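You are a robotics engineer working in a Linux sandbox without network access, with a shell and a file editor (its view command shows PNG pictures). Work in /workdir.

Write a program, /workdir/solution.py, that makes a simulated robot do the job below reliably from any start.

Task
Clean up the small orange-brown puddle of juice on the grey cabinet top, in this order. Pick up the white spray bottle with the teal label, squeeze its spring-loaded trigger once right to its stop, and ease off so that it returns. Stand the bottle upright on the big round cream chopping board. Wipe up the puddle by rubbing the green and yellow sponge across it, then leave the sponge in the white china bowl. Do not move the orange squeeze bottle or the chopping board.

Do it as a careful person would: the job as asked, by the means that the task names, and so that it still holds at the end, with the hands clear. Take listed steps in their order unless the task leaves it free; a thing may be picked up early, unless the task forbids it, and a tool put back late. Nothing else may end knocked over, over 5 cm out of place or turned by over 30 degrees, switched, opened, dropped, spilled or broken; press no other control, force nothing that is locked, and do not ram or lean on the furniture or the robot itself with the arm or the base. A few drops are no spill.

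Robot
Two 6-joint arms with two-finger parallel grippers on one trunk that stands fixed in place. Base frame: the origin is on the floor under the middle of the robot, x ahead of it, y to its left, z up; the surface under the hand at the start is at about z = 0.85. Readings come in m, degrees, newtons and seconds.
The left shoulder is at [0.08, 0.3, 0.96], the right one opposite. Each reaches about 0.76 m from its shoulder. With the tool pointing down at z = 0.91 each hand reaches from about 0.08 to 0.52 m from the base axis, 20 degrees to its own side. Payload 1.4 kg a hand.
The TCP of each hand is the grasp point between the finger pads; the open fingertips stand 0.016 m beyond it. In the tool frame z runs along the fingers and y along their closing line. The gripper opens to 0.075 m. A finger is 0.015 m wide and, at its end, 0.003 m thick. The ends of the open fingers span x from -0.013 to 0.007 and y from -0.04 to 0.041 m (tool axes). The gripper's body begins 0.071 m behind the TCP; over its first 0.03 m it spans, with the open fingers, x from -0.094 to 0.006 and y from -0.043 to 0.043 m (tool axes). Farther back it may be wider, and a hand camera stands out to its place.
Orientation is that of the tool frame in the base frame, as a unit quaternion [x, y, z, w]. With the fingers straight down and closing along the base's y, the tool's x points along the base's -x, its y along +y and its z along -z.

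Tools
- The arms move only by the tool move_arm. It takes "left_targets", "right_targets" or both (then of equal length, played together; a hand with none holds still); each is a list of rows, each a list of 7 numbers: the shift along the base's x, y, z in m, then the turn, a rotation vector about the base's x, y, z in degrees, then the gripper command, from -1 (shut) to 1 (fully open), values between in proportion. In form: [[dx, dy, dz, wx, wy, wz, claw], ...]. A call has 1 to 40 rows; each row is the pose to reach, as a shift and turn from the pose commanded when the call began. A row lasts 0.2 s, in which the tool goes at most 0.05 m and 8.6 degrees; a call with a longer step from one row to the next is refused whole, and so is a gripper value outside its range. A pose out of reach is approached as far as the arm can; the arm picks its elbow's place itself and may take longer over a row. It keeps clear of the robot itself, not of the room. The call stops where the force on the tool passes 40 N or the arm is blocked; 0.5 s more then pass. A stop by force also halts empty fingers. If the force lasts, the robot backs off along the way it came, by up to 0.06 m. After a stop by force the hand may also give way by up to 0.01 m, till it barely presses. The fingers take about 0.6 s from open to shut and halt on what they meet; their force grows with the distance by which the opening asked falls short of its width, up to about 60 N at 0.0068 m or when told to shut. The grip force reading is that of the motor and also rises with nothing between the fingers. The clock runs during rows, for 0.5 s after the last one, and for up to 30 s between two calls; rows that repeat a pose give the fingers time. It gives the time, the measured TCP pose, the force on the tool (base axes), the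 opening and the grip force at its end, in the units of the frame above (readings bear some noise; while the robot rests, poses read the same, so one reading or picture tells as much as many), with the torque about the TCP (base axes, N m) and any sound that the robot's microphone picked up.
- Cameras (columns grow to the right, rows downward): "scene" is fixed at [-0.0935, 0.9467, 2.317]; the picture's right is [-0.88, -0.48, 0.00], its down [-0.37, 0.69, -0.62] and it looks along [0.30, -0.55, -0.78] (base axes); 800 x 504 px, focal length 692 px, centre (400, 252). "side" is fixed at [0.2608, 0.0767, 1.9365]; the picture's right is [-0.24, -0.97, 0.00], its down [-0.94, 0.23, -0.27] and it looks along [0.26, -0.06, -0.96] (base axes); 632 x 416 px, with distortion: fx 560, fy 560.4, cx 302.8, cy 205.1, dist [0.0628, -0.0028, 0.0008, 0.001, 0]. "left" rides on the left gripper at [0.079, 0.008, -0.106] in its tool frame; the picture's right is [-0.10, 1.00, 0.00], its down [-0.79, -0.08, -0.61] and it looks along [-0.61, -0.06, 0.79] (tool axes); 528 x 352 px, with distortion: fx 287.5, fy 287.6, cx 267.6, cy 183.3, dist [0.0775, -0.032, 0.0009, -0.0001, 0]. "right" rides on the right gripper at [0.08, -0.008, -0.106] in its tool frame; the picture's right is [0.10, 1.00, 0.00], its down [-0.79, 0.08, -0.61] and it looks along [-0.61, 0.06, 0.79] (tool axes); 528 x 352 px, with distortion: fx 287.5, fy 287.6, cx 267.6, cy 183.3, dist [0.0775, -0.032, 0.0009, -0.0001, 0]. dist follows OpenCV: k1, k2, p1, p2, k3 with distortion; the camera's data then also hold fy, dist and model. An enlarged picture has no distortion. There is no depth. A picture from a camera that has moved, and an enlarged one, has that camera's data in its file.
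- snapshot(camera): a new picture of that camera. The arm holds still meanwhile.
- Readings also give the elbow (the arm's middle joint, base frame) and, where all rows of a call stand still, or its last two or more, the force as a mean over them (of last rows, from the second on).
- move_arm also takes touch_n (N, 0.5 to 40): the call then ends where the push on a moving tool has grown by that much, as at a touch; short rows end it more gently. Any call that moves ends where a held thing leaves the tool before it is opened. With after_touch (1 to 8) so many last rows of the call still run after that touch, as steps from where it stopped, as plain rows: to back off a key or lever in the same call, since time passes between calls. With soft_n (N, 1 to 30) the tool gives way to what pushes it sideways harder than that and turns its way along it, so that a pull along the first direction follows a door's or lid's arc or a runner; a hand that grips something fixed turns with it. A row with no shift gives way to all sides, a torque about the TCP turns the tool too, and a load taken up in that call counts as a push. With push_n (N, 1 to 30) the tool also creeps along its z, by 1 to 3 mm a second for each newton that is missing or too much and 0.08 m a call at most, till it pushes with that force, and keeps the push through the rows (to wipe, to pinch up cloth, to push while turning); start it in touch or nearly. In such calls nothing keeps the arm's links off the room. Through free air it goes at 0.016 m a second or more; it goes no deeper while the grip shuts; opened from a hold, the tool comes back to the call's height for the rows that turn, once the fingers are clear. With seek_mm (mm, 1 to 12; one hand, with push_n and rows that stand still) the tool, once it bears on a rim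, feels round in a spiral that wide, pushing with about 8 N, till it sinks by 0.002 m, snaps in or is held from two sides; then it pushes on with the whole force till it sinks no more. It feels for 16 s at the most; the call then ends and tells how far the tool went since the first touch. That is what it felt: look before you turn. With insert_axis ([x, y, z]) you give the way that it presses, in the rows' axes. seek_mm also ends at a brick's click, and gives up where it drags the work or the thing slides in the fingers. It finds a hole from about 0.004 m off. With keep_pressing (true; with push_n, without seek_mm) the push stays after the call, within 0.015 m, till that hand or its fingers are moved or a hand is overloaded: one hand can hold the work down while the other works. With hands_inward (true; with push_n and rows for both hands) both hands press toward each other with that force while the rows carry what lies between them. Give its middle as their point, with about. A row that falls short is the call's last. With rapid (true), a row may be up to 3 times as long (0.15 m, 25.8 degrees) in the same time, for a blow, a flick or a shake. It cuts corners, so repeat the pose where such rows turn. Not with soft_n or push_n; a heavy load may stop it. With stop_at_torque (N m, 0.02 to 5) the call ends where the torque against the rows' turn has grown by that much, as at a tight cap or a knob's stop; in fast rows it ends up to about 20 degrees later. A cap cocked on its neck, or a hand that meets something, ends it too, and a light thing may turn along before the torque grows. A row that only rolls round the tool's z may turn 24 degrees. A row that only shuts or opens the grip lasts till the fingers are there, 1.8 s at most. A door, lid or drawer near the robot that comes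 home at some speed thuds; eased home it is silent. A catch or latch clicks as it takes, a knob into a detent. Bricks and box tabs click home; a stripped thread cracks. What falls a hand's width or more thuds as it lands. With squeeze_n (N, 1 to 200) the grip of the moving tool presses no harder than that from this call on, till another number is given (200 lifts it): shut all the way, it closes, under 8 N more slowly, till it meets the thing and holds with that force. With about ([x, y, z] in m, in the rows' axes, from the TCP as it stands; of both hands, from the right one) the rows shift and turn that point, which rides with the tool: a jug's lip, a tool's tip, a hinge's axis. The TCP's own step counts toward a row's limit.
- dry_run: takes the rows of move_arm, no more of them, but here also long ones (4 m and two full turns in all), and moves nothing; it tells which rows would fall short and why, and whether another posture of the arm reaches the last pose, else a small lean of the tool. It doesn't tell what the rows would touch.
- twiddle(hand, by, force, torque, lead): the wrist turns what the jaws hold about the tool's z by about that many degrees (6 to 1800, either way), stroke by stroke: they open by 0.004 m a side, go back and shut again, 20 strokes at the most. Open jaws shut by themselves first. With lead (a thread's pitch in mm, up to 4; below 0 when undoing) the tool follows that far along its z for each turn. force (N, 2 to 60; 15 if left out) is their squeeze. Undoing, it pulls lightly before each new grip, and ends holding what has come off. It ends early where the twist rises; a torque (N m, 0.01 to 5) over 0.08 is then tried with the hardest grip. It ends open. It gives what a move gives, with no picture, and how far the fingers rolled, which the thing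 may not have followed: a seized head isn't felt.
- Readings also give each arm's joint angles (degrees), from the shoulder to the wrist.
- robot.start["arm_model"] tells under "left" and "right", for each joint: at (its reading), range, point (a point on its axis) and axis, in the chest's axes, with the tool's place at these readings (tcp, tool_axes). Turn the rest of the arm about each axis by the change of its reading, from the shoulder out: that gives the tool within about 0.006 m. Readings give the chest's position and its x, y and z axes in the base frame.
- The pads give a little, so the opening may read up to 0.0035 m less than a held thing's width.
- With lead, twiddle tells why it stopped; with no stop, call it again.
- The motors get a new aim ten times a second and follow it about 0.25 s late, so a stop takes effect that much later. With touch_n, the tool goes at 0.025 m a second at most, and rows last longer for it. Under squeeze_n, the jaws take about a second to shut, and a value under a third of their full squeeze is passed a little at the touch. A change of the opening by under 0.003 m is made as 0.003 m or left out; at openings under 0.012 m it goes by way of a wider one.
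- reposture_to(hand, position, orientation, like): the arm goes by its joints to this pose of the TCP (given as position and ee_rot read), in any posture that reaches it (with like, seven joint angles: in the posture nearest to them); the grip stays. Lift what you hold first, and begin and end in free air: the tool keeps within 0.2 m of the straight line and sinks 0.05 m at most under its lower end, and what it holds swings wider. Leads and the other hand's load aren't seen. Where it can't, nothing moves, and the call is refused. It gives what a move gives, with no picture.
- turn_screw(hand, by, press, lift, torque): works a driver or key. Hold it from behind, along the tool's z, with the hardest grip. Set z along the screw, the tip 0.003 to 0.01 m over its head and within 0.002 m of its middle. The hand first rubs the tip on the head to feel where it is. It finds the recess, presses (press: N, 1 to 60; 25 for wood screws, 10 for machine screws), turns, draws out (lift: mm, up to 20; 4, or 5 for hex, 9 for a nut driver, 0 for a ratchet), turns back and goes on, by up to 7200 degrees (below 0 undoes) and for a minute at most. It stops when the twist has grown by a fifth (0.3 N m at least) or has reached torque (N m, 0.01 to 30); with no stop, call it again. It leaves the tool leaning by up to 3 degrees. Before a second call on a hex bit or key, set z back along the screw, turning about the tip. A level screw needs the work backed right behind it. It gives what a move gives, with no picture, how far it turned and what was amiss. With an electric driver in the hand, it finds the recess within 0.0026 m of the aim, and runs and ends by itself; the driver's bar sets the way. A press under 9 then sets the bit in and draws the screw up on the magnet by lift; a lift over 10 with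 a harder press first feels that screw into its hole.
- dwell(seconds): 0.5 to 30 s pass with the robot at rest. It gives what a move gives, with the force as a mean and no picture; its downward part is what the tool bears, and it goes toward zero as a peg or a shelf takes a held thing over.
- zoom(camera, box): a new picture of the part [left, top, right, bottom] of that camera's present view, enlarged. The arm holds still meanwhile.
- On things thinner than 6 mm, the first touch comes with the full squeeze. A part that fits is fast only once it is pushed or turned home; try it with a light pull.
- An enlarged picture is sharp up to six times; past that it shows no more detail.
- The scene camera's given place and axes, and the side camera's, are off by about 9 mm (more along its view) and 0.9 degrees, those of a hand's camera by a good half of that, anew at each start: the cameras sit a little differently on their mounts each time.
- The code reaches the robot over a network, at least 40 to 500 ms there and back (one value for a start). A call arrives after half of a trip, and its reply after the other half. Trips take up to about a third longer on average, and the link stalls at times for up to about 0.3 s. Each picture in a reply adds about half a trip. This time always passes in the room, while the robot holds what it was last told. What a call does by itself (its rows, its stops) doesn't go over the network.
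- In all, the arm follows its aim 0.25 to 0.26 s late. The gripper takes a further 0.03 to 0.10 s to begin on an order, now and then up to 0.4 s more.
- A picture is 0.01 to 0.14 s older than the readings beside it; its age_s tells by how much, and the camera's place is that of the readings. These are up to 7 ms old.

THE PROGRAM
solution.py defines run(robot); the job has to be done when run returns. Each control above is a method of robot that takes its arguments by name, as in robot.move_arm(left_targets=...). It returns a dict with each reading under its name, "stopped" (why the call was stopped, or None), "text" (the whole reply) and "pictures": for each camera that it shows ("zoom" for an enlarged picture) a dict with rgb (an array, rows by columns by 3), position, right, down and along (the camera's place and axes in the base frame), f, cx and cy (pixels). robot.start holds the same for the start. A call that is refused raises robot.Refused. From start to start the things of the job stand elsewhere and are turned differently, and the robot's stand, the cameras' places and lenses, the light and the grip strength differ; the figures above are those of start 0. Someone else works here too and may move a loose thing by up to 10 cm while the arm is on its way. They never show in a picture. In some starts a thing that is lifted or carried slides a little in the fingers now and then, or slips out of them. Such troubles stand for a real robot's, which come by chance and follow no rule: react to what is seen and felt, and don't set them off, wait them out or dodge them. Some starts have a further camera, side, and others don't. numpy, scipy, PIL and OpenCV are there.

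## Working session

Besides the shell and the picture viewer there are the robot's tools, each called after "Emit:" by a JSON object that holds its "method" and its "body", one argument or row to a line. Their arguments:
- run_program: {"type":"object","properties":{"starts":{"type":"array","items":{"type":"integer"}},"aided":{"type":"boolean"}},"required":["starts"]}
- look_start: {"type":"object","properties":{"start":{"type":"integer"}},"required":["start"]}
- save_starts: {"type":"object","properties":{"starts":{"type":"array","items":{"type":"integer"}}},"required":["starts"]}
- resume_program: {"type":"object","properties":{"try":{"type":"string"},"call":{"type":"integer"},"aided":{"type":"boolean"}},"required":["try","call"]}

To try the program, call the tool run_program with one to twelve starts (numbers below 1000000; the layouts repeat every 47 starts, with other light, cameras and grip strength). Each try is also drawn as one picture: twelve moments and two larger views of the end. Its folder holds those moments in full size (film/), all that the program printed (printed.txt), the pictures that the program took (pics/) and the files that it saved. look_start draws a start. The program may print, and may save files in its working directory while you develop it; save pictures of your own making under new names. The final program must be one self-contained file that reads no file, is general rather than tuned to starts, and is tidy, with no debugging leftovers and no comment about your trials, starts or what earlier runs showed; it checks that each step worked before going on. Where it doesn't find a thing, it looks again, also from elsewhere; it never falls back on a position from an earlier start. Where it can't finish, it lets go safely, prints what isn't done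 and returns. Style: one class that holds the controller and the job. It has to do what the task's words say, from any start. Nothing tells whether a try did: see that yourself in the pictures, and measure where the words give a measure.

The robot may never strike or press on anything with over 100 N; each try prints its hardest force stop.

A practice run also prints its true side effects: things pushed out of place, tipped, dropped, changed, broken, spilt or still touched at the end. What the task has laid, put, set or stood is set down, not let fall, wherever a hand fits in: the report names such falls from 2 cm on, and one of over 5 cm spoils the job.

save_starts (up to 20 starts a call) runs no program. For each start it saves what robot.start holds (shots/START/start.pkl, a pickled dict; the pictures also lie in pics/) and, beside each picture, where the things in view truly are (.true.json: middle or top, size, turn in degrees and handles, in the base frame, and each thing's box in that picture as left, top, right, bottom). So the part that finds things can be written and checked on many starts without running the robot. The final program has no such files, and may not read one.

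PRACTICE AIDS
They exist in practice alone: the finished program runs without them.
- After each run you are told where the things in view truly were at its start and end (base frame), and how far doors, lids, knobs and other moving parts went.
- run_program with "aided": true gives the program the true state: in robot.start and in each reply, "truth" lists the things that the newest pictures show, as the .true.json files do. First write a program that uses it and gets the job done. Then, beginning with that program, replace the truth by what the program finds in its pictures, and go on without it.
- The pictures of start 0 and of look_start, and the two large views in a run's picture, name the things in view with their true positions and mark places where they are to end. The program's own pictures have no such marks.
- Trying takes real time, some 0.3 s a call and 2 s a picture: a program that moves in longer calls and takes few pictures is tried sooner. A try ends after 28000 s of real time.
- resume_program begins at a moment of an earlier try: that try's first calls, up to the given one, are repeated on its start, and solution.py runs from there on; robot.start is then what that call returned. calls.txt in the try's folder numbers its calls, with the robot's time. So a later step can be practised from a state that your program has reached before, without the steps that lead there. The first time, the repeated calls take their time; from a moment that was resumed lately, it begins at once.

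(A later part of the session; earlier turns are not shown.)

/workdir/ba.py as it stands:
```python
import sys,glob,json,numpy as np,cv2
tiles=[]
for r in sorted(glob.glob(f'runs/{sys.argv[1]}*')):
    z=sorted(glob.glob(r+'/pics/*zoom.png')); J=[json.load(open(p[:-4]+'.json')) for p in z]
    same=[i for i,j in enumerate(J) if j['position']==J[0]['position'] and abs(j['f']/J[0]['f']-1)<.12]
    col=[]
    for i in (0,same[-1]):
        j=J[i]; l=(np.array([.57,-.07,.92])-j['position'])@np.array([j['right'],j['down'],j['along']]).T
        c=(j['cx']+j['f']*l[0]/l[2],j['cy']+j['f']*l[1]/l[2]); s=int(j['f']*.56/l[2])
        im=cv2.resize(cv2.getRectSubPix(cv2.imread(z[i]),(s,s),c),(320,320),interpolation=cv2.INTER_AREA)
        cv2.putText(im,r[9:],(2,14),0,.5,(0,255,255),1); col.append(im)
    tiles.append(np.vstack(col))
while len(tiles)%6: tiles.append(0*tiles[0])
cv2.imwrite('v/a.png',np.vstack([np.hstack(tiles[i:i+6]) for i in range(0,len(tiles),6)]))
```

Emit:
{"method": "run_program", "body": {
  "starts": [105,106,107,108,109,110,111,112,113,114,115,116],
  "aided": false
}}

```text
start 105: the program ran to its end; ended at 157 s after 89 calls; force stops 0; side effects: none; picture: runs/038_start105/film.png
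truly, at the start (base frame, m): spray bottle middle [0.601, -0.107, 0.985], turned 178.0 degrees; spray bottle trigger middle [0.638, -0.108, 1.075], turned to -0.0 degrees (shut 0.0, open 20.0); chopping board middle [0.586, 0.195, 0.858], turned -84.0 degrees; sponge middle [0.47, -0.235, 0.866]; china bowl middle [0.605, -0.23, 0.878], turned -90.0 degrees; chilli squeeze bottle middle [0.54, -0.355, 0.955], turned -107.0 degrees; cabinet drawer middle [0.499, 0.233, 0.688], slid to 0.0 (shut 0.0, open 0.26); freezer door middle [0.287, -0.665, 1.005], turned to 0.0 degrees (shut 0.0, open 110.0); sink scraper middle [0.578, 0.496, 0.859], turned -88.0 degrees; spice jar middle [0.465, -0.446, 1.278], turned -115.0 degrees; spice jar middle [0.413, -0.478, 1.28], turned -118.0 degrees; tall cabinet door middle [0.394, -0.171, 0.466], turned to 0.0 degrees (shut 0.0, open 88.0)
truly, at the end (base frame, m): spray bottle middle [0.548, 0.153, 1.001], turned -140.0 degrees; spray bottle trigger middle [0.576, 0.177, 1.092], turned to -0.0 degrees (shut 0.0, open 20.0); chopping board middle [0.586, 0.195, 0.858], turned -84.0 degrees; sponge middle [0.602, -0.234, 0.877]; china bowl middle [0.605, -0.23, 0.878], turned -90.0 degrees; chilli squeeze bottle middle [0.54, -0.355, 0.955], turned -107.0 degrees; spice jar middle [0.465, -0.446, 1.278], turned -115.0 degrees; spice jar middle [0.413, -0.478, 1.28], turned -118.0 degrees; spice jar lid middle [0.465, -0.446, 1.323], turned -115.0 degrees; spice jar lid middle [0.413, -0.478, 1.327], turned -118.0 degrees; spice jar middle [0.392, -0.54, 1.278], turned -132.0 degrees; spice jar middle [0.52, -0.483, 1.284], turned -110.0 degrees; spice jar middle [0.472, -0.522, 1.28], turned -120.0 degrees; cabinet drawer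 middle [0.499, 0.233, 0.688], slid to 0.0 (shut 0.0, open 0.26); spice jar lid middle [0.392, -0.54, 1.323], turned -132.0 degrees; sink scraper middle [0.578, 0.496, 0.859], turned -88.0 degrees
truly, parts that move: spray bottle trigger turns from 0 (shut) to 20 (open) degrees: -0 at the start, -0 to 20 on the way, -0 at the end; cabinet drawer slides from 0 (shut) to 260 (open) mm: 0 at the start, 0 to 0 on the way, 0 at the end; freezer door turns from 0 (shut) to 110 (open) degrees: 0 at the start, 0 to 0 on the way, 0 at the end; tall cabinet door turns from 0 (shut) to 88 (open) degrees: 0 at the start, 0 to 0 on the way, 0 at the end
The job is done.

start 106: the program ran to its end; ended at 171 s after 84 calls; force stops 0; side effects: none; picture: runs/038_start106/film.png
truly, at the start (base frame, m): spray bottle middle [0.655, -0.08, 0.985], turned 11.0 degrees; spray bottle trigger middle [0.619, -0.088, 1.075], turned to -0.0 degrees (shut 0.0, open 20.0); chopping board middle [0.593, 0.223, 0.858], turned -163.0 degrees; sponge middle [0.53, -0.238, 0.866]; china bowl middle [0.73, -0.282, 0.878], turned 68.0 degrees; chilli squeeze bottle middle [0.467, -0.359, 0.956], turned 5.0 degrees; cabinet drawer middle [0.549, 0.233, 0.688], slid to 0.0 (shut 0.0, open 0.26); sink scraper middle [0.628, 0.496, 0.859], turned -88.0 degrees; freezer door middle [0.337, -0.665, 1.005], turned to 0.0 degrees (shut 0.0, open 110.0)
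truly, at the end (base frame, m): spray bottle middle [0.553, 0.175, 1.001], turned 41.0 degrees; spray bottle trigger middle [0.525, 0.152, 1.092], turned to -0.0 degrees (shut 0.0, open 20.0); chopping board middle [0.593, 0.223, 0.858], turned -163.0 degrees; sponge middle [0.734, -0.281, 0.876]; china bowl middle [0.73, -0.282, 0.878], turned 68.0 degrees; chilli squeeze bottle middle [0.467, -0.359, 0.956], turned 5.0 degrees; spice jar middle [0.463, -0.478, 1.28], turned -118.0 degrees; spice jar middle [0.515, -0.446, 1.278], turned -115.0 degrees; spice jar lid middle [0.463, -0.478, 1.327], turned -118.0 degrees; spice jar lid middle [0.515, -0.446, 1.323], turned -115.0 degrees; spice jar middle [0.442, -0.54, 1.278], turned -132.0 degrees; spice jar lid middle [0.442, -0.54, 1.323], turned -132.0 degrees; spice jar middle [0.522, -0.522, 1.28], turned -120.0 degrees; spice jar middle [0.57, -0.483, 1.284], turned -110.0 degrees; freezer door middle [0.337, -0.665, 1.005], turned to 0.0 degrees (shut 0.0, open 110.0)
truly, parts that move: spray bottle trigger turns from 0 (shut) to 20 (open) degrees: -0 at the start, -0 to 20 on the way, -0 at the end; cabinet drawer slides from 0 (shut) to 260 (open) mm: 0 at the start, 0 to 0 on the way, 0 at the end; freezer door turns from 0 (shut) to 110 (open) degrees: 0 at the start, 0 to 0 on the way, 0 at the end; tall cabinet door turns from 0 (shut) to 88 (open) degrees: 0 at the start, 0 to 0 on the way, 0 at the end
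The job is done.

start 107: the program ran to its end; ended at 177 s after 87 calls; force stops 0; side effects: none; picture: runs/038_start107/film.png
truly, at the start (base frame, m): spray bottle middle [0.656, -0.072, 0.985], turned -168.0 degrees; spray bottle trigger middle [0.692, -0.065, 1.075], turned to -0.0 degrees (shut 0.0, open 20.0); chopping board middle [0.636, 0.211, 0.858], turned 172.0 degrees; sponge middle [0.481, -0.195, 0.867]; china bowl middle [0.673, -0.32, 0.878], turned 83.0 degrees; chilli squeeze bottle middle [0.477, -0.347, 0.956], turned 98.0 degrees; cabinet drawer middle [0.549, 0.233, 0.688], slid to 0.0 (shut 0.0, open 0.26); sink scraper middle [0.628, 0.496, 0.859], turned -88.0 degrees; freezer door middle [0.337, -0.665, 1.005], turned to 0.0 degrees (shut 0.0, open 110.0)
truly, at the end (base frame, m): spray bottle middle [0.587, 0.163, 1.001], turned -136.0 degrees; spray bottle trigger middle [0.613, 0.188, 1.092], turned to -0.0 degrees (shut 0.0, open 20.0); chopping board middle [0.636, 0.211, 0.858], turned 172.0 degrees; sponge middle [0.673, -0.325, 0.877]; china bowl middle [0.673, -0.32, 0.878], turned 83.0 degrees; chilli squeeze bottle middle [0.477, -0.347, 0.956], turned 98.0 degrees; spice jar middle [0.463, -0.478, 1.28], turned -118.0 degrees; spice jar middle [0.515, -0.446, 1.278], turned -115.0 degrees; spice jar lid middle [0.463, -0.478, 1.327], turned -118.0 degrees; spice jar lid middle [0.515, -0.446, 1.323], turned -115.0 degrees; spice jar middle [0.57, -0.483, 1.284], turned -110.0 degrees; freezer door middle [0.337, -0.665, 1.005], turned to 0.0 degrees (shut 0.0, open 110.0)
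truly, parts that move: spray bottle trigger turns from 0 (shut) to 20 (open) degrees: -0 at the start, -0 to 20 on the way, -0 at the end; cabinet drawer slides from 0 (shut) to 260 (open) mm: 0 at the start, 0 to 0 on the way, 0 at the end; freezer door turns from 0 (shut) to 110 (open) degrees: 0 at the start, 0 to 0 on the way, 0 at the end; tall cabinet door turns from 0 (shut) to 88 (open) degrees: 0 at the start, 0 to 0 on the way, 0 at the end
The job is done.

start 108: the program ran to its end; ended at 161 s after 84 calls; force stops 0; side effects: none; picture: runs/038_start108/film.png
truly, at the start (base frame, m): spray bottle middle [0.695, -0.046, 0.985], turned -168.0 degrees; spray bottle trigger middle [0.731, -0.038, 1.075], turned to -0.0 degrees (shut 0.0, open 20.0); chopping board middle [0.636, 0.255, 0.858], turned -78.0 degrees; sponge middle [0.532, -0.175, 0.867]; china bowl middle [0.738, -0.22, 0.878], turned 108.0 degrees; chilli squeeze bottle middle [0.532, -0.257, 0.956], turned 174.0 degrees; cabinet drawer middle [0.599, 0.283, 0.688], slid to 0.0 (shut 0.0, open 0.26); sink scraper middle [0.678, 0.546, 0.859], turned -88.0 degrees; freezer door middle [0.387, -0.615, 1.005], turned to 0.0 degrees (shut 0.0, open 110.0); tall cabinet door middle [0.494, -0.121, 0.466], turned to 0.0 degrees (shut 0.0, open 88.0)
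truly, at the end (base frame, m): spray bottle middle [0.585, 0.183, 1.001], turned -139.0 degrees; spray bottle trigger middle [0.613, 0.207, 1.092], turned to -0.0 degrees (shut 0.0, open 20.0); chopping board middle [0.636, 0.255, 0.858], turned -78.0 degrees; sponge middle [0.738, -0.213, 0.877]; china bowl middle [0.734, -0.209, 0.878], turned 95.0 degrees; chilli squeeze bottle middle [0.532, -0.257, 0.956], turned 174.0 degrees; spice jar middle [0.513, -0.428, 1.28], turned -118.0 degrees; spice jar middle [0.565, -0.396, 1.278], turned -115.0 degrees; spice jar middle [0.492, -0.49, 1.278], turned -132.0 degrees; freezer door middle [0.387, -0.615, 1.005], turned to 0.0 degrees (shut 0.0, open 110.0); spice jar lid middle [0.513, -0.428, 1.327], turned -118.0 degrees; spice jar lid middle [0.565, -0.396, 1.323], turned -115.0 degrees; spice jar lid middle [0.492, -0.49, 1.323], turned -132.0 degrees; spice jar middle [0.572, -0.472, 1.28], turned -120.0 degrees
truly, parts that move: spray bottle trigger turns from 0 (shut) to 20 (open) degrees: -0 at the start, -0 to 20 on the way, -0 at the end; cabinet drawer slides from 0 (shut) to 260 (open) mm: 0 at the start, 0 to 0 on the way, 0 at the end; freezer door turns from 0 (shut) to 110 (open) degrees: 0 at the start, 0 to 0 on the way, 0 at the end; tall cabinet door turns from 0 (shut) to 88 (open) degrees: 0 at the start, 0 to 0 on the way, 0 at the end
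The job is done.

start 109: the program ran to its end; ended at 156 s after 86 calls; force stops 0; side effects: none; picture: runs/038_start109/film.png
truly, at the start (base frame, m): spray bottle middle [0.648, -0.087, 0.985], turned 32.0 degrees; spray bottle trigger middle [0.617, -0.107, 1.075], turned to -0.0 degrees (shut 0.0, open 20.0); chopping board middle [0.643, 0.213, 0.858], turned -4.0 degrees; sponge middle [0.561, -0.192, 0.866]; china bowl middle [0.712, -0.302, 0.878], turned 178.0 degrees; chilli squeeze bottle middle [0.504, -0.28, 0.955], turned 122.0 degrees; cabinet drawer middle [0.549, 0.233, 0.688], slid to 0.0 (shut 0.0, open 0.26); sink scraper middle [0.628, 0.496, 0.859], turned -88.0 degrees; freezer door middle [0.337, -0.665, 1.005], turned to 0.0 degrees (shut 0.0, open 110.0)
truly, at the end (base frame, m): spray bottle middle [0.588, 0.159, 1.001], turned 42.0 degrees; spray bottle trigger middle [0.561, 0.135, 1.092], turned to -0.0 degrees (shut 0.0, open 20.0); chopping board middle [0.643, 0.213, 0.858], turned -4.0 degrees; sponge middle [0.715, -0.296, 0.878]; china bowl middle [0.712, -0.302, 0.878], turned 178.0 degrees; chilli squeeze bottle middle [0.504, -0.28, 0.955], turned 122.0 degrees; spice jar middle [0.463, -0.478, 1.28], turned -118.0 degrees; spice jar middle [0.515, -0.446, 1.278], turned -115.0 degrees; spice jar lid middle [0.463, -0.478, 1.327], turned -118.0 degrees; spice jar lid middle [0.515, -0.446, 1.323], turned -115.0 degrees; spice jar middle [0.442, -0.54, 1.278], turned -132.0 degrees; spice jar lid middle [0.442, -0.54, 1.323], turned -132.0 degrees; cabinet drawer middle [0.549, 0.233, 0.688], slid to 0.0 (shut 0.0, open 0.26); spice jar middle [0.522, -0.522, 1.28], turned -120.0 degrees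; spice jar middle [0.57, -0.483, 1.284], turned -110.0 degrees; freezer door middle [0.337, -0.665, 1.005], turned to 0.0 degrees (shut 0.0, open 110.0)
truly, parts that move: spray bottle trigger turns from 0 (shut) to 20 (open) degrees: -0 at the start, -0 to 20 on the way, -0 at the end; cabinet drawer slides from 0 (shut) to 260 (open) mm: 0 at the start, 0 to 0 on the way, 0 at the end; freezer door turns from 0 (shut) to 110 (open) degrees: 0 at the start, 0 to 0 on the way, 0 at the end; tall cabinet door turns from 0 (shut) to 88 (open) degrees: 0 at the start, 0 to 0 on the way, 0 at the end
The job is done.

start 110: the program ran to its end; ended at 158 s after 85 calls; force stops 0; side effects: none; picture: runs/038_start110/film.png
truly, at the start (base frame, m): spray bottle middle [0.611, -0.118, 0.985], turned 157.0 degrees; spray bottle trigger middle [0.645, -0.132, 1.075], turned to -0.0 degrees (shut 0.0, open 20.0); chopping board middle [0.588, 0.166, 0.858], turned 82.0 degrees; sponge middle [0.464, -0.293, 0.866]; china bowl middle [0.694, -0.361, 0.878], turned -83.0 degrees; chilli squeeze bottle middle [0.502, -0.406, 0.955], turned -156.0 degrees; cabinet drawer middle [0.499, 0.183, 0.688], slid to 0.0 (shut 0.0, open 0.26); sink scraper middle [0.578, 0.446, 0.859], turned -88.0 degrees; dish soap bottle middle [0.732, 0.482, 0.957], turned -40.0 degrees; tall cabinet door middle [0.394, -0.221, 0.466], turned to 0.0 degrees (shut 0.0, open 88.0); spice jar middle [0.465, -0.496, 1.278], turned -115.0 degrees; sink colander middle [0.525, 0.722, 0.818], turned -90.0 degrees; freezer door middle [0.287, -0.715, 1.005], turned to 0.0 degrees (shut 0.0, open 110.0)
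truly, at the end (base frame, m): spray bottle middle [0.557, 0.143, 1.001], turned -139.0 degrees; spray bottle trigger middle [0.585, 0.167, 1.092], turned to -0.0 degrees (shut 0.0, open 20.0); chopping board middle [0.588, 0.166, 0.858], turned 83.0 degrees; sponge middle [0.697, -0.362, 0.876]; china bowl middle [0.693, -0.36, 0.878], turned -84.0 degrees; chilli squeeze bottle middle [0.502, -0.406, 0.955], turned -156.0 degrees; spice jar middle [0.465, -0.496, 1.278], turned -115.0 degrees; spice jar middle [0.413, -0.528, 1.28], turned -118.0 degrees; sink scraper middle [0.578, 0.446, 0.859], turned -88.0 degrees; spice jar lid middle [0.465, -0.496, 1.323], turned -115.0 degrees; spice jar lid middle [0.413, -0.528, 1.327], turned -118.0 degrees; cabinet drawer middle [0.499, 0.183, 0.688], slid to 0.0 (shut 0.0, open 0.26); spice jar middle [0.52, -0.533, 1.284], turned -110.0 degrees
truly, parts that move: spray bottle trigger turns from 0 (shut) to 20 (open) degrees: -0 at the start, -0 to 20 on the way, -0 at the end; cabinet drawer slides from 0 (shut) to 260 (open) mm: 0 at the start, 0 to 0 on the way, 0 at the end; tall cabinet door turns from 0 (shut) to 88 (open) degrees: 0 at the start, 0 to 0 on the way, 0 at the end; freezer door turns from 0 (shut) to 110 (open) degrees: 0 at the start, 0 to 0 on the way, 0 at the end
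The job is done.

start 111: the program ran to its end; ended at 164 s after 101 calls; force stops 0; side effects: none; picture: runs/038_start111/film.png
truly, at the start (base frame, m): spray bottle middle [0.649, -0.125, 0.985], turned -63.0 degrees; spray bottle trigger middle [0.632, -0.092, 1.075], turned to -0.0 degrees (shut 0.0, open 20.0); chopping board middle [0.677, 0.193, 0.858], turned 94.0 degrees; sponge middle [0.507, -0.254, 0.866]; china bowl middle [0.684, -0.355, 0.878], turned 78.0 degrees; chilli squeeze bottle middle [0.485, -0.407, 0.956], turned 82.0 degrees; cabinet drawer middle [0.549, 0.183, 0.688], slid to 0.0 (shut 0.0, open 0.26); sink scraper middle [0.628, 0.446, 0.859], turned -88.0 degrees; dish soap bottle middle [0.782, 0.482, 0.957], turned -40.0 degrees; tall cabinet door middle [0.444, -0.221, 0.466], turned to 0.0 degrees (shut 0.0, open 88.0); freezer door middle [0.337, -0.715, 1.005], turned to 0.0 degrees (shut 0.0, open 110.0)
truly, at the end (base frame, m): spray bottle middle [0.668, 0.199, 1.001], turned -49.0 degrees; spray bottle trigger middle [0.644, 0.226, 1.092], turned to -0.0 degrees (shut 0.0, open 20.0); chopping board middle [0.677, 0.193, 0.858], turned 94.0 degrees; sponge middle [0.687, -0.357, 0.875]; china bowl middle [0.684, -0.355, 0.878], turned 78.0 degrees; chilli squeeze bottle middle [0.485, -0.407, 0.956], turned 82.0 degrees; spice jar middle [0.463, -0.528, 1.28], turned -118.0 degrees; spice jar middle [0.515, -0.496, 1.278], turned -115.0 degrees; spice jar lid middle [0.515, -0.496, 1.323], turned -115.0 degrees; spice jar lid middle [0.463, -0.528, 1.327], turned -118.0 degrees; sink scraper middle [0.628, 0.446, 0.859], turned -88.0 degrees
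truly, parts that move: spray bottle trigger turns from 0 (shut) to 20 (open) degrees: -0 at the start, -0 to 20 on the way, -0 at the end; cabinet drawer slides from 0 (shut) to 260 (open) mm: 0 at the start, 0 to 0 on the way, 0 at the end; tall cabinet door turns from 0 (shut) to 88 (open) degrees: 0 at the start, 0 to 0 on the way, 0 at the end; freezer door turns from 0 (shut) to 110 (open) degrees: 0 at the start, 0 to 0 on the way, 0 at the end; sink tap knob turns from 0 (shut) to 120 (open) degrees: 0 at the start, 0 to 0 on the way, 0 at the end
The job is done.

start 112: the program ran to its end; ended at 183 s after 85 calls; force stops 0; side effects: none; picture: runs/038_start112/film.png
truly, at the start (base frame, m): spray bottle middle [0.69, -0.091, 0.985], turned 45.0 degrees; spray bottle trigger middle [0.664, -0.116, 1.075], turned to -0.0 degrees (shut 0.0, open 20.0); chopping board middle [0.701, 0.207, 0.858], turned 80.0 degrees; sponge middle [0.565, -0.21, 0.866]; china bowl middle [0.699, -0.253, 0.878], turned -177.0 degrees; chilli squeeze bottle middle [0.522, -0.31, 0.956], turned -159.0 degrees; cabinet drawer middle [0.599, 0.233, 0.688], slid to 0.0 (shut 0.0, open 0.26); sink scraper middle [0.678, 0.496, 0.859], turned -88.0 degrees; freezer door middle [0.387, -0.665, 1.005], turned to 0.0 degrees (shut 0.0, open 110.0)
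truly, at the end (base frame, m): spray bottle middle [0.625, 0.152, 1.001], turned 39.0 degrees; spray bottle trigger middle [0.596, 0.129, 1.091], turned to -0.0 degrees (shut 0.0, open 20.0); chopping board middle [0.701, 0.207, 0.858], turned 80.0 degrees; sponge middle [0.704, -0.256, 0.878]; china bowl middle [0.699, -0.253, 0.878], turned -177.0 degrees; chilli squeeze bottle middle [0.522, -0.31, 0.956], turned -159.0 degrees; spice jar middle [0.513, -0.478, 1.28], turned -118.0 degrees; spice jar middle [0.565, -0.446, 1.278], turned -115.0 degrees; spice jar lid middle [0.513, -0.478, 1.327], turned -118.0 degrees; spice jar middle [0.492, -0.54, 1.278], turned -132.0 degrees; spice jar lid middle [0.565, -0.446, 1.323], turned -115.0 degrees
truly, parts that move: spray bottle trigger turns from 0 (shut) to 20 (open) degrees: -0 at the start, -0 to 20 on the way, -0 at the end; cabinet drawer slides from 0 (shut) to 260 (open) mm: 0 at the start, 0 to 0 on the way, 0 at the end; freezer door turns from 0 (shut) to 110 (open) degrees: 0 at the start, 0 to 0 on the way, 0 at the end; tall cabinet door turns from 0 (shut) to 88 (open) degrees: 0 at the start, 0 to 0 on the way, 0 at the end
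The job is done.

start 113: the program ran to its end; ended at 218 s after 93 calls; force stops 0; side effects: none; picture: runs/038_start113/film.png
truly, at the start (base frame, m): spray bottle middle [0.697, -0.077, 0.985], turned 129.0 degrees; spray bottle trigger middle [0.72, -0.105, 1.075], turned to -0.0 degrees (shut 0.0, open 20.0); chopping board middle [0.635, 0.185, 0.858], turned -90.0 degrees; sponge middle [0.529, -0.207, 0.867]; china bowl middle [0.713, -0.32, 0.878], turned 90.0 degrees; chilli squeeze bottle middle [0.52, -0.304, 0.956], turned -86.0 degrees; cabinet drawer middle [0.599, 0.233, 0.688], slid to 0.0 (shut 0.0, open 0.26); sink scraper middle [0.678, 0.496, 0.859], turned -88.0 degrees; freezer door middle [0.387, -0.665, 1.005], turned to 0.0 degrees (shut 0.0, open 110.0)
truly, at the end (base frame, m): spray bottle middle [0.599, 0.179, 1.001], turned -137.0 degrees; spray bottle trigger middle [0.627, 0.204, 1.092], turned to -0.0 degrees (shut 0.0, open 20.0); chopping board middle [0.635, 0.185, 0.858], turned -90.0 degrees; sponge middle [0.716, -0.315, 0.877]; china bowl middle [0.713, -0.32, 0.878], turned 90.0 degrees; chilli squeeze bottle middle [0.52, -0.304, 0.956], turned -86.0 degrees; spice jar middle [0.513, -0.478, 1.28], turned -118.0 degrees; spice jar middle [0.565, -0.446, 1.278], turned -115.0 degrees; spice jar lid middle [0.513, -0.478, 1.327], turned -118.0 degrees; spice jar middle [0.492, -0.54, 1.278], turned -132.0 degrees; spice jar lid middle [0.565, -0.446, 1.323], turned -115.0 degrees
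truly, parts that move: spray bottle trigger turns from 0 (shut) to 20 (open) degrees: -0 at the start, -0 to 20 on the way, -0 at the end; cabinet drawer slides from 0 (shut) to 260 (open) mm: 0 at the start, 0 to 0 on the way, 0 at the end; freezer door turns from 0 (shut) to 110 (open) degrees: 0 at the start, 0 to 0 on the way, 0 at the end; tall cabinet door turns from 0 (shut) to 88 (open) degrees: 0 at the start, 0 to 0 on the way, 0 at the end
The job is done.

start 114: the program ran to its end; ended at 170 s after 85 calls; force stops 0; side effects: none; picture: runs/038_start114/film.png
truly, at the start (base frame, m): spray bottle middle [0.63, -0.1, 0.985], turned -52.0 degrees; spray bottle trigger middle [0.608, -0.071, 1.075], turned to -0.0 degrees (shut 0.0, open 20.0); chopping board middle [0.646, 0.224, 0.858], turned -73.0 degrees; sponge middle [0.49, -0.245, 0.867]; china bowl middle [0.704, -0.312, 0.878], turned -88.0 degrees; chilli squeeze bottle middle [0.465, -0.354, 0.956], turned 124.0 degrees; cabinet drawer middle [0.549, 0.233, 0.688], slid to 0.0 (shut 0.0, open 0.26); sink scraper middle [0.628, 0.496, 0.859], turned -88.0 degrees; freezer door middle [0.337, -0.665, 1.005], turned to 0.0 degrees (shut 0.0, open 110.0)
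truly, at the end (base frame, m): spray bottle middle [0.644, 0.196, 1.001], turned -46.0 degrees; spray bottle trigger middle [0.618, 0.222, 1.092], turned to -0.0 degrees (shut 0.0, open 20.0); chopping board middle [0.646, 0.224, 0.858], turned -73.0 degrees; sponge middle [0.706, -0.309, 0.876]; china bowl middle [0.704, -0.312, 0.878], turned -88.0 degrees; chilli squeeze bottle middle [0.465, -0.354, 0.956], turned 124.0 degrees; spice jar middle [0.463, -0.478, 1.28], turned -118.0 degrees; spice jar middle [0.515, -0.446, 1.278], turned -115.0 degrees; spice jar lid middle [0.463, -0.478, 1.327], turned -118.0 degrees; spice jar lid middle [0.515, -0.446, 1.323], turned -115.0 degrees; spice jar middle [0.442, -0.54, 1.278], turned -132.0 degrees; cabinet drawer middle [0.549, 0.233, 0.688], slid to 0.0 (shut 0.0, open 0.26); spice jar lid middle [0.442, -0.54, 1.323], turned -132.0 degrees; spice jar middle [0.522, -0.522, 1.28], turned -120.0 degrees; spice jar middle [0.57, -0.483, 1.284], turned -110.0 degrees; freezer door middle [0.337, -0.665, 1.005], turned to 0.0 degrees (shut 0.0, open 110.0)
truly, parts that move: spray bottle trigger turns from 0 (shut) to 20 (open) degrees: -0 at the start, -0 to 20 on the way, -0 at the end; cabinet drawer slides from 0 (shut) to 260 (open) mm: 0 at the start, 0 to 0 on the way, 0 at the end; freezer door turns from 0 (shut) to 110 (open) degrees: 0 at the start, 0 to 0 on the way, 0 at the end; sink tap knob turns from 0 (shut) to 120 (open) degrees: 0 at the start, 0 to 0 on the way, 0 at the end; tall cabinet door turns from 0 (shut) to 88 (open) degrees: 0 at the start, 0 to 0 on the way, 0 at the end
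The job is done.

start 115: the program ran to its end; ended at 152 s after 84 calls; force stops 0; side effects: none; picture: runs/038_start115/film.png
truly, at the start (base frame, m): spray bottle middle [0.641, -0.092, 0.985], turned 3.0 degrees; spray bottle trigger middle [0.604, -0.094, 1.075], turned to -0.0 degrees (shut 0.0, open 20.0); chopping board middle [0.654, 0.232, 0.858], turned 9.0 degrees; sponge middle [0.502, -0.209, 0.866]; china bowl middle [0.684, -0.308, 0.878], turned -107.0 degrees; chilli squeeze bottle middle [0.527, -0.345, 0.955], turned -85.0 degrees; cabinet drawer middle [0.549, 0.233, 0.688], slid to 0.0 (shut 0.0, open 0.26); sink scraper middle [0.628, 0.496, 0.859], turned -88.0 degrees; freezer door middle [0.337, -0.665, 1.005], turned to 0.0 degrees (shut 0.0, open 110.0)
truly, at the end (base frame, m): spray bottle middle [0.596, 0.186, 1.001], turned 39.0 degrees; spray bottle trigger middle [0.568, 0.163, 1.091], turned to -0.0 degrees (shut 0.0, open 20.0); chopping board middle [0.654, 0.232, 0.858], turned 9.0 degrees; sponge middle [0.69, -0.309, 0.877]; china bowl middle [0.684, -0.308, 0.878], turned -107.0 degrees; chilli squeeze bottle middle [0.527, -0.345, 0.955], turned -85.0 degrees; spice jar middle [0.463, -0.478, 1.28], turned -118.0 degrees; spice jar middle [0.515, -0.446, 1.278], turned -115.0 degrees; spice jar lid middle [0.463, -0.478, 1.327], turned -118.0 degrees; spice jar lid middle [0.515, -0.446, 1.323], turned -115.0 degrees; spice jar middle [0.442, -0.54, 1.278], turned -132.0 degrees; cabinet drawer middle [0.549, 0.233, 0.688], slid to 0.0 (shut 0.0, open 0.26); spice jar middle [0.522, -0.522, 1.28], turned -120.0 degrees; freezer door middle [0.337, -0.665, 1.005], turned to 0.0 degrees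 (shut 0.0, open 110.0); spice jar middle [0.57, -0.483, 1.284], turned -110.0 degrees
truly, parts that move: spray bottle trigger turns from 0 (shut) to 20 (open) degrees: -0 at the start, -0 to 20 on the way, -0 at the end; cabinet drawer slides from 0 (shut) to 260 (open) mm: 0 at the start, 0 to 0 on the way, 0 at the end; freezer door turns from 0 (shut) to 110 (open) degrees: 0 at the start, 0 to 0 on the way, 0 at the end; tall cabinet door turns from 0 (shut) to 88 (open) degrees: 0 at the start, 0 to 0 on the way, 0 at the end
The job is done.

start 116: the program ran to its end; ended at 165 s after 94 calls; force stops 0; side effects: none; picture: runs/038_start116/film.png
truly, at the start (base frame, m): spray bottle middle [0.625, -0.077, 0.985], turned -90.0 degrees; spray bottle trigger middle [0.625, -0.041, 1.075], turned to -0.0 degrees (shut 0.0, open 20.0); chopping board middle [0.661, 0.203, 0.858], turned 12.0 degrees; sponge middle [0.491, -0.232, 0.867]; china bowl middle [0.685, -0.294, 0.878], turned -154.0 degrees; chilli squeeze bottle middle [0.474, -0.347, 0.956], turned -70.0 degrees; cabinet drawer middle [0.549, 0.233, 0.688], slid to 0.0 (shut 0.0, open 0.26); sink scraper middle [0.628, 0.496, 0.859], turned -88.0 degrees; freezer door middle [0.337, -0.665, 1.005], turned to 0.0 degrees (shut 0.0, open 110.0)
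truly, at the end (base frame, m): spray bottle middle [0.658, 0.198, 1.001], turned -50.0 degrees; spray bottle trigger middle [0.634, 0.226, 1.091], turned to -0.0 degrees (shut 0.0, open 20.0); chopping board middle [0.661, 0.203, 0.858], turned 12.0 degrees; sponge middle [0.689, -0.296, 0.877]; china bowl middle [0.685, -0.294, 0.878], turned -154.0 degrees; chilli squeeze bottle middle [0.474, -0.347, 0.956], turned -70.0 degrees; spice jar middle [0.463, -0.478, 1.28], turned -118.0 degrees; spice jar middle [0.515, -0.446, 1.278], turned -115.0 degrees; spice jar lid middle [0.463, -0.478, 1.327], turned -118.0 degrees; spice jar lid middle [0.515, -0.446, 1.323], turned -115.0 degrees; spice jar middle [0.442, -0.54, 1.278], turned -132.0 degrees; spice jar lid middle [0.442, -0.54, 1.323], turned -132.0 degrees; spice jar middle [0.522, -0.522, 1.28], turned -120.0 degrees; spice jar middle [0.57, -0.483, 1.284], turned -110.0 degrees; cabinet drawer middle [0.549, 0.233, 0.688], slid to 0.0 (shut 0.0, open 0.26)
truly, parts that move: spray bottle trigger turns from 0 (shut) to 20 (open) degrees: -0 at the start, -0 to 20 on the way, -0 at the end; cabinet drawer slides from 0 (shut) to 260 (open) mm: 0 at the start, 0 to 0 on the way, 0 at the end; freezer door turns from 0 (shut) to 110 (open) degrees: 0 at the start, 0 to 0 on the way, 0 at the end; sink tap knob turns from 0 (shut) to 120 (open) degrees: 0 at the start, 0 to 0 on the way, 0 at the end; tall cabinet door turns from 0 (shut) to 88 (open) degrees: 0 at the start, 0 to 0 on the way, 0 at the end
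The job is done.
```

```bash
cd /workdir && python ba.py 038 && tail -32 runs/038_start108/calls.txt | cut -c1-220; ls runs/038_start108/pics | tail -20
```

```text
53 96.6 s zoom
54 96.8 s zoom
55 97.0 s snapshot
56 98.1 s move_arm
57 98.3 s snapshot
58 100.2 s move_arm
59 100.2 s snapshot
60 104.7 s move_arm
61 106.3 s move_arm
62 111.8 s move_arm
63 113.6 s move_arm
64 114.6 s move_arm
65 123.2 s move_arm
66 131.8 s move_arm
67 132.6 s move_arm
68 133.6 s move_arm
69 135.0 s move_arm
70 139.3 s move_arm
71 139.4 s zoom
72 139.6 s zoom
73 139.8 s zoom
74 146.4 s move_arm
75 146.5 s zoom
76 147.0 s zoom
77 150.4 s move_arm
78 151.6 s move_arm
79 152.8 s move_arm
80 154.6 s move_arm
81 160.1 s move_arm
82 160.2 s zoom
83 160.7 s zoom
84 161.0 s zoom
071_right.json
071_right.png
073_right.json
073_right.png
090_zoom.json
090_zoom.png
091_zoom.json
091_zoom.png
092_zoom.json
092_zoom.png
094_zoom.json
094_zoom.png
095_zoom.json
095_zoom.png
103_zoom.json
103_zoom.png
104_zoom.json
104_zoom.png
105_zoom.json
105_zoom.png
```

View /workdir/v/a.png

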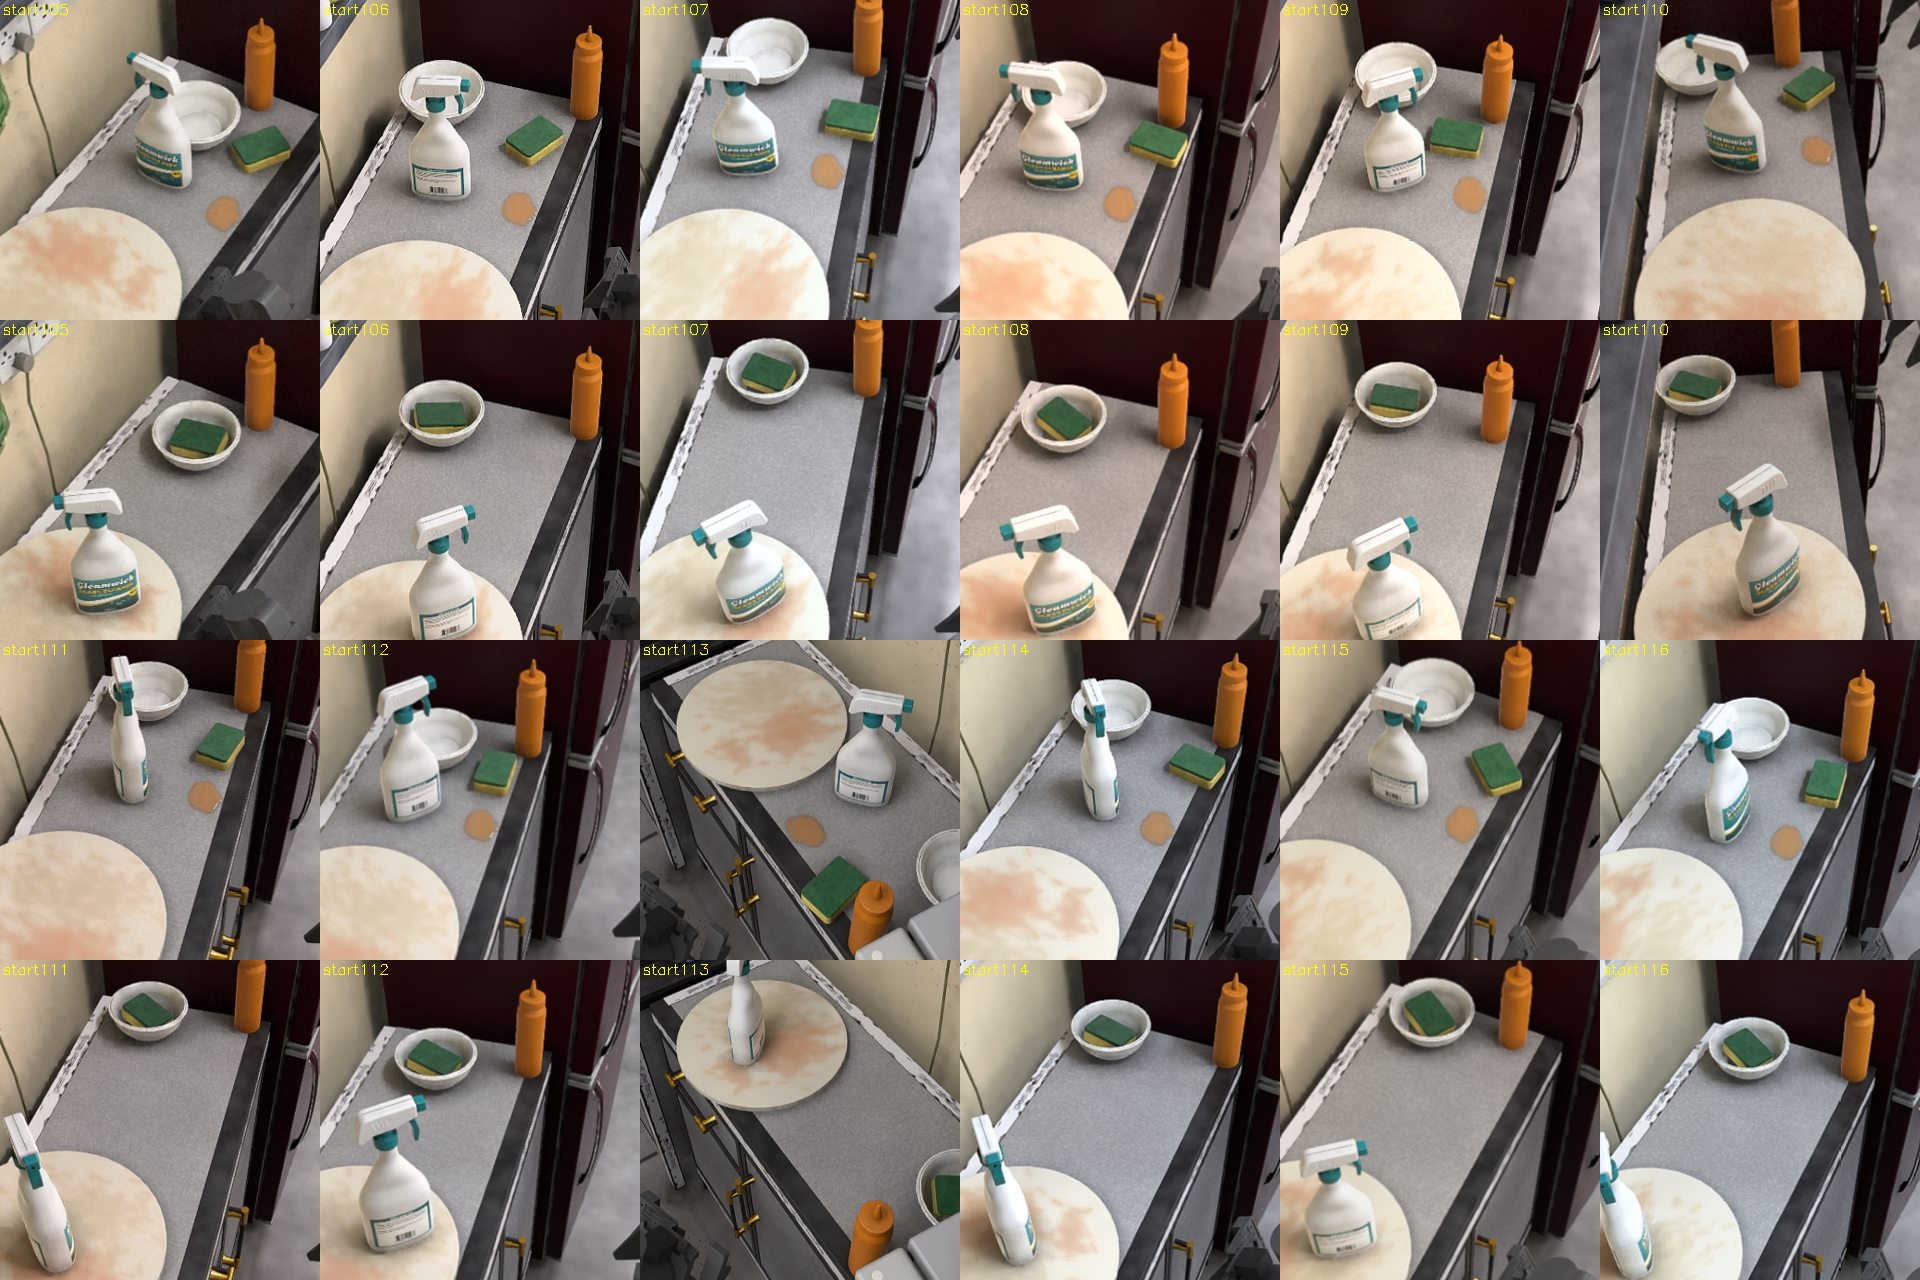

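View /workdir/runs/038_start108/film.png

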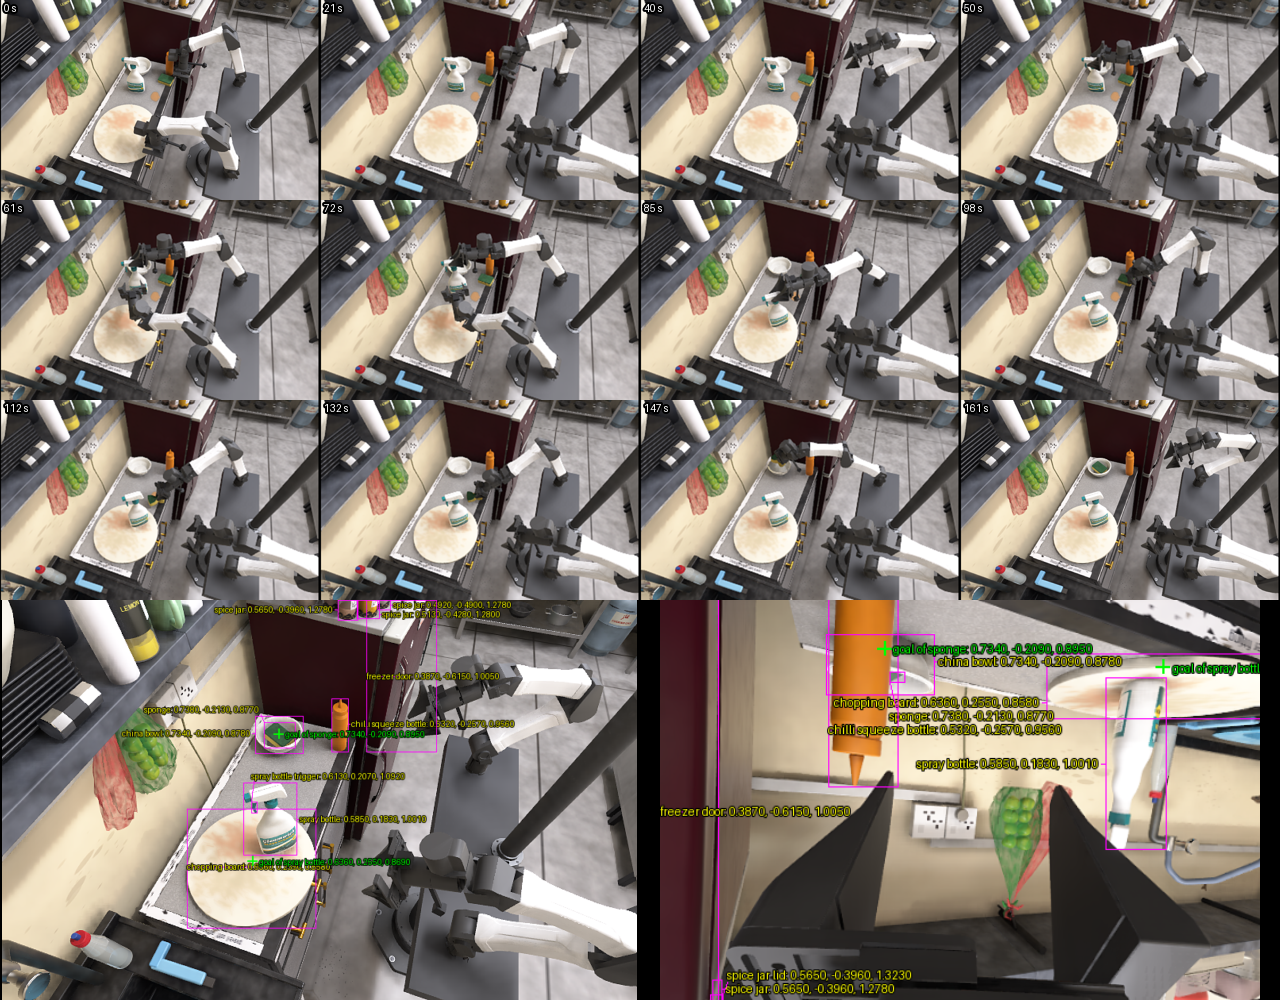

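```bash
cd /workdir && cat src/z_debug.py; cat lg.sh; python - <<'E'
import cv2,numpy as np,glob
r='runs/038_start108/pics/'
ims=[cv2.imread(r+f'{n}_zoom.png') for n in ('092','094','095','103','104','105')]
ims=[cv2.resize(i,(620,int(620*i.shape[0]/i.shape[1]))) for i in ims]
h=max(i.shape[0] for i in ims)
ims=[cv2.copyMakeBorder(i,0,h-i.shape[0],0,0,0) for i in ims]
cv2.imwrite('v/b.png',np.vstack([np.hstack(ims[:3]),np.hstack(ims[3:])]))
E
```

```text
# ======================= DEBUG APPENDIX (not in the final program)
import time as _t, json as _json, pickle as _pk, traceback as _tb, os as _os
np.set_printoptions(suppress=True, linewidth=250, precision=3)
_LOG = [None]; _C = [None]; _T = {}; _D = [0]; _N = [0]
def _log(*a):
    if _LOG[0] is None: _LOG[0] = open('log.txt', 'w')
    print('%3d' % _N[0], ' ' * _D[0] + ' '.join(str(x) for x in a), file=_LOG[0], flush=True)
def _f(x):
    if isinstance(x, np.ndarray):
        if x.shape == (4, 4):
            if abs(x[2, 2]) > .9 and x[2, 2] > 0: e = rotation_of(x).as_euler('ZYX', degrees=True); k = 'o'
            else: e = (rotation_of(x).as_euler('ZXY', degrees=True) - (0, 0, 90))[[0, 2, 1]]; k = 't'
            return '<%.4f %.4f %.4f %s %.0f %.0f %.0f>' % (*x[:3, 3], k, *e)
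        return str(np.round(x, 3 if np.abs(x).max(initial=0) < 5 else 0)).replace('. ', ' ') if x.size <= 6 else 'arr%s' % (x.shape,)
    if isinstance(x, (tuple, list)): return '(' + ','.join(_f(y) for y in x[:5]) + ')'
    if isinstance(x, dict): return 'view' if 'rgb' in x else '{' + ','.join(k + ':' + _f(v) for k, v in x.items()) + '}'
    if isinstance(x, float): return '%.4g' % x
    return str(x)
_NM = {BOTTLE: 'spray bottle', SPONGE: 'sponge', SAUCE: 'chilli squeeze bottle', BOWL: 'china bowl', BOARD: 'chopping board'}
def _true(n):
    t = _T.get(_NM[n])
    if not t: return ''
    s = 'TRUE %s yaw %s tilt %s' % (t['centre'], t.get('yaw'), t.get('tilt'))
    if 'corners' in t:
        k = np.array(t['corners'])[:, :2]; e = max([k[1] - k[0], k[2] - k[1]], key=norm); s = 'TRUE %s yaw %.0f top %s' % (t['centre'], np.degrees(np.arctan2(e[1], e[0])) % 180, t.get('top_z'))
    if n == BOTTLE and 'spray bottle trigger' in _T: s += ' trig %s' % _T['spray bottle trigger']['now']
    return s
def _wrap(name, enter=True):
    fn = getattr(Cleaner, name)
    def w(self, *a, **k):
        if enter: _log('>', name, *map(_f, a))
        _D[0] += 1; t0 = _t.process_time()
        try: r = fn(self, *a, **k)
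        finally: _D[0] -= 1
        dt = _t.process_time() - t0
        tr = [_true(x) for x in a if isinstance(x, str) and x in _NM] if name in ('spot', 'sight_of') else []
        _log('<', name, *([] if enter else [_f(x) for x in a if isinstance(x, str)]), '=', _f(r), *tr, '%.0fs' % dt if dt > 3 else '')
        return r
    setattr(Cleaner, name, w)
for _n in 'prepare pick_bottle squeeze_trigger stand_on_board pick_sponge wipe move_aside put_in_bowl let_go realign travel close_in release step_clear stand_up'.split():
    if hasattr(Cleaner, _n): _wrap(_n)
for _n in 'command_anew spot sight_of head_grasps sponge_grasps calibrate take_hold juice_left sponge_is_in_bowl bottle_is_on_board locate_puddle trigger_angle'.split():
    if hasattr(Cleaner, _n): _wrap(_n, False)
_route = Cleaner.route
def _r(self, hand, goal):
    t0 = _t.process_time(); c = _route(self, hand, goal)
    if c is None: _log('route NONE', self.clearance(hand, np.array([self.aim[hand], goal])))
    else:
        g = self.clearance(hand, np.vstack([np.linspace(a, b, 20) for a, b in zip(c, c[1:])])); _log('route gaps %.3f %.3f %.3f' % (g[0], g.min(), g[-1]), '%.1fs' % (_t.process_time() - t0))
    return c
Cleaner.route = _r
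_fs = finger_shift
def finger_shift(views):
    r = _fs(views); _log('fingers %.2f' % r[0], r[1] * 1000); return r
_track = track
def track(view, shape, pose, reach):
    r = _track(view, shape, pose, reach); im = view['rgb'].copy()
    for p, col in ((pose, (255, 255, 0)), (r[1], (255, 0, 255))):
        if p is not None:
            for u in project(view, carry(p, outline(view, shape, p)[0])): im[int(round(u[1])), int(round(u[0]))] = col
    im[cv2.Canny(hidden_map(view, 9) * 255, 50, 100) > 0] = (0, 255, 0)
    _log('track %.2f' % r[0])
    cv2.imwrite('fit_%03d.png' % _N[0], im[..., ::-1])
    _pk.dump((dict(view, maps={}), shape['colour'], pose, reach), open('fit_%03d.pkl' % _N[0], 'wb'))
    return r
_jt = juice_on_top
def juice_on_top(view, grid):
    j, s = _jt(view, grid)
    if grid.shape[0] < 70:
        im = view['rgb'].copy(); im[cv2.Canny(hidden_map(view, 9) * 255, 50, 100) > 0] = (0, 255, 0)
        m = grid.mean(axis=(0, 1)); near = norm(grid - m, axis=-1) < .055
        cv2.polylines(im, [project(view, lathe((0, .055)) + m).astype(np.int32)], True, (255, 0, 255))
        for u in project(view, grid[(cv2.blur(j, (3, 3)) > .15) & near & s]): im[int(u[1]), int(u[0])] = (255, 0, 0)
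        cv2.imwrite('wet_%03d.png' % _N[0], im[..., ::-1]); _log('wetview seen %.2f max %.2f' % (s[near].mean(), cv2.blur(j, (3, 3))[near].max()), view['grey'])
    return j, s
class _Spy:
    def __init__(s, r):
        s.r = r; s.start = r.start; s.Refused = r.Refused
        if NOSIDE: s.start = dict(r.start, pictures={k: v for k, v in r.start['pictures'].items() if k != 'side'})
        for t in r.start.get('truth', []): _T[t['name']] = t
    def __getattr__(s, n):
        def w(**k):
            o = getattr(s.r, n)(**k); _N[0] += 1
            for t in o.get('truth', []): _T[t['name']] = t
            for h, (nm, it) in _C[0].held.items():
                for t in o.get('truth', []) if n != 'move_arm' else []:
                    if t['name'] == _NM[nm]: _log('INTOOL', nm, np.round(1000 * carry(inv(_C[0].tool(h) @ it), np.array(t['centre']))), 'z', t['centre'][2], 'tilt', t.get('tilt'))
            if n == 'move_arm':
                h = 'left' if 'left_targets' in k else 'right'; c = _C[0]; old = c.now; c.now = o
                ex = [l for l in o['text'].split('\n') if not l.startswith(('left_', 'right_', 'chest', 'time_s')) and ('allow a turn' not in l or 'reach' in l)]
                _log('.', o['time_s'], h[0], len(k[h + '_targets']), _f(c.tool(h)), 'e', np.round((place_of(c.tool(h)) - place_of(c.aimed(h))) * 1000).astype(int), 'dq', np.round(c.joints(h) - c.aim[h], 1), 'F%.0f' % norm(o[h + '_ft_force']), 'lag%.0f' % (1000 * norm(place_of(c.command[h]) + k[h + '_targets'][-1][:3] - place_of(c.tool(h)))), 'w', o[h + '_grip_width'], o[h + '_gripper_force'], ex or '')
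                c.now = old
            return o
        return w
_print = print
def print(*a, **k):
    if a[0] == 'Stopping:': _log(_tb.format_exc())
    _print(*a, **k)
def run(robot):
    c = _C[0] = Cleaner(_Spy(robot))
    try: c.work()
    except Exception: _log(_tb.format_exc()); print(_tb.format_exc()[-600:])
    _log('END', c.to_do, 'mount', _f(c.mount), 'offset', _f(c.offset), 'cpu %.0f' % _t.process_time())
#!/bin/bash
# lg.sh run from to [all]
awk -v a=$2 -v b=$3 '$1>=a && $1<=b' $(ls -d runs/$1* | head -1)/log.txt | grep -v "travel\|close_in\|< release\|< realign\|< step_clear" | sed 's/ dq \[[^]]*\]//; s/  */ /g; s/spray bottle/B/g; s/squeeze bottle/O/g; s/\b0\.\([0-9]\)/.\1/g; s/ w .075 .[0-9]//' | cut -c1-200
```

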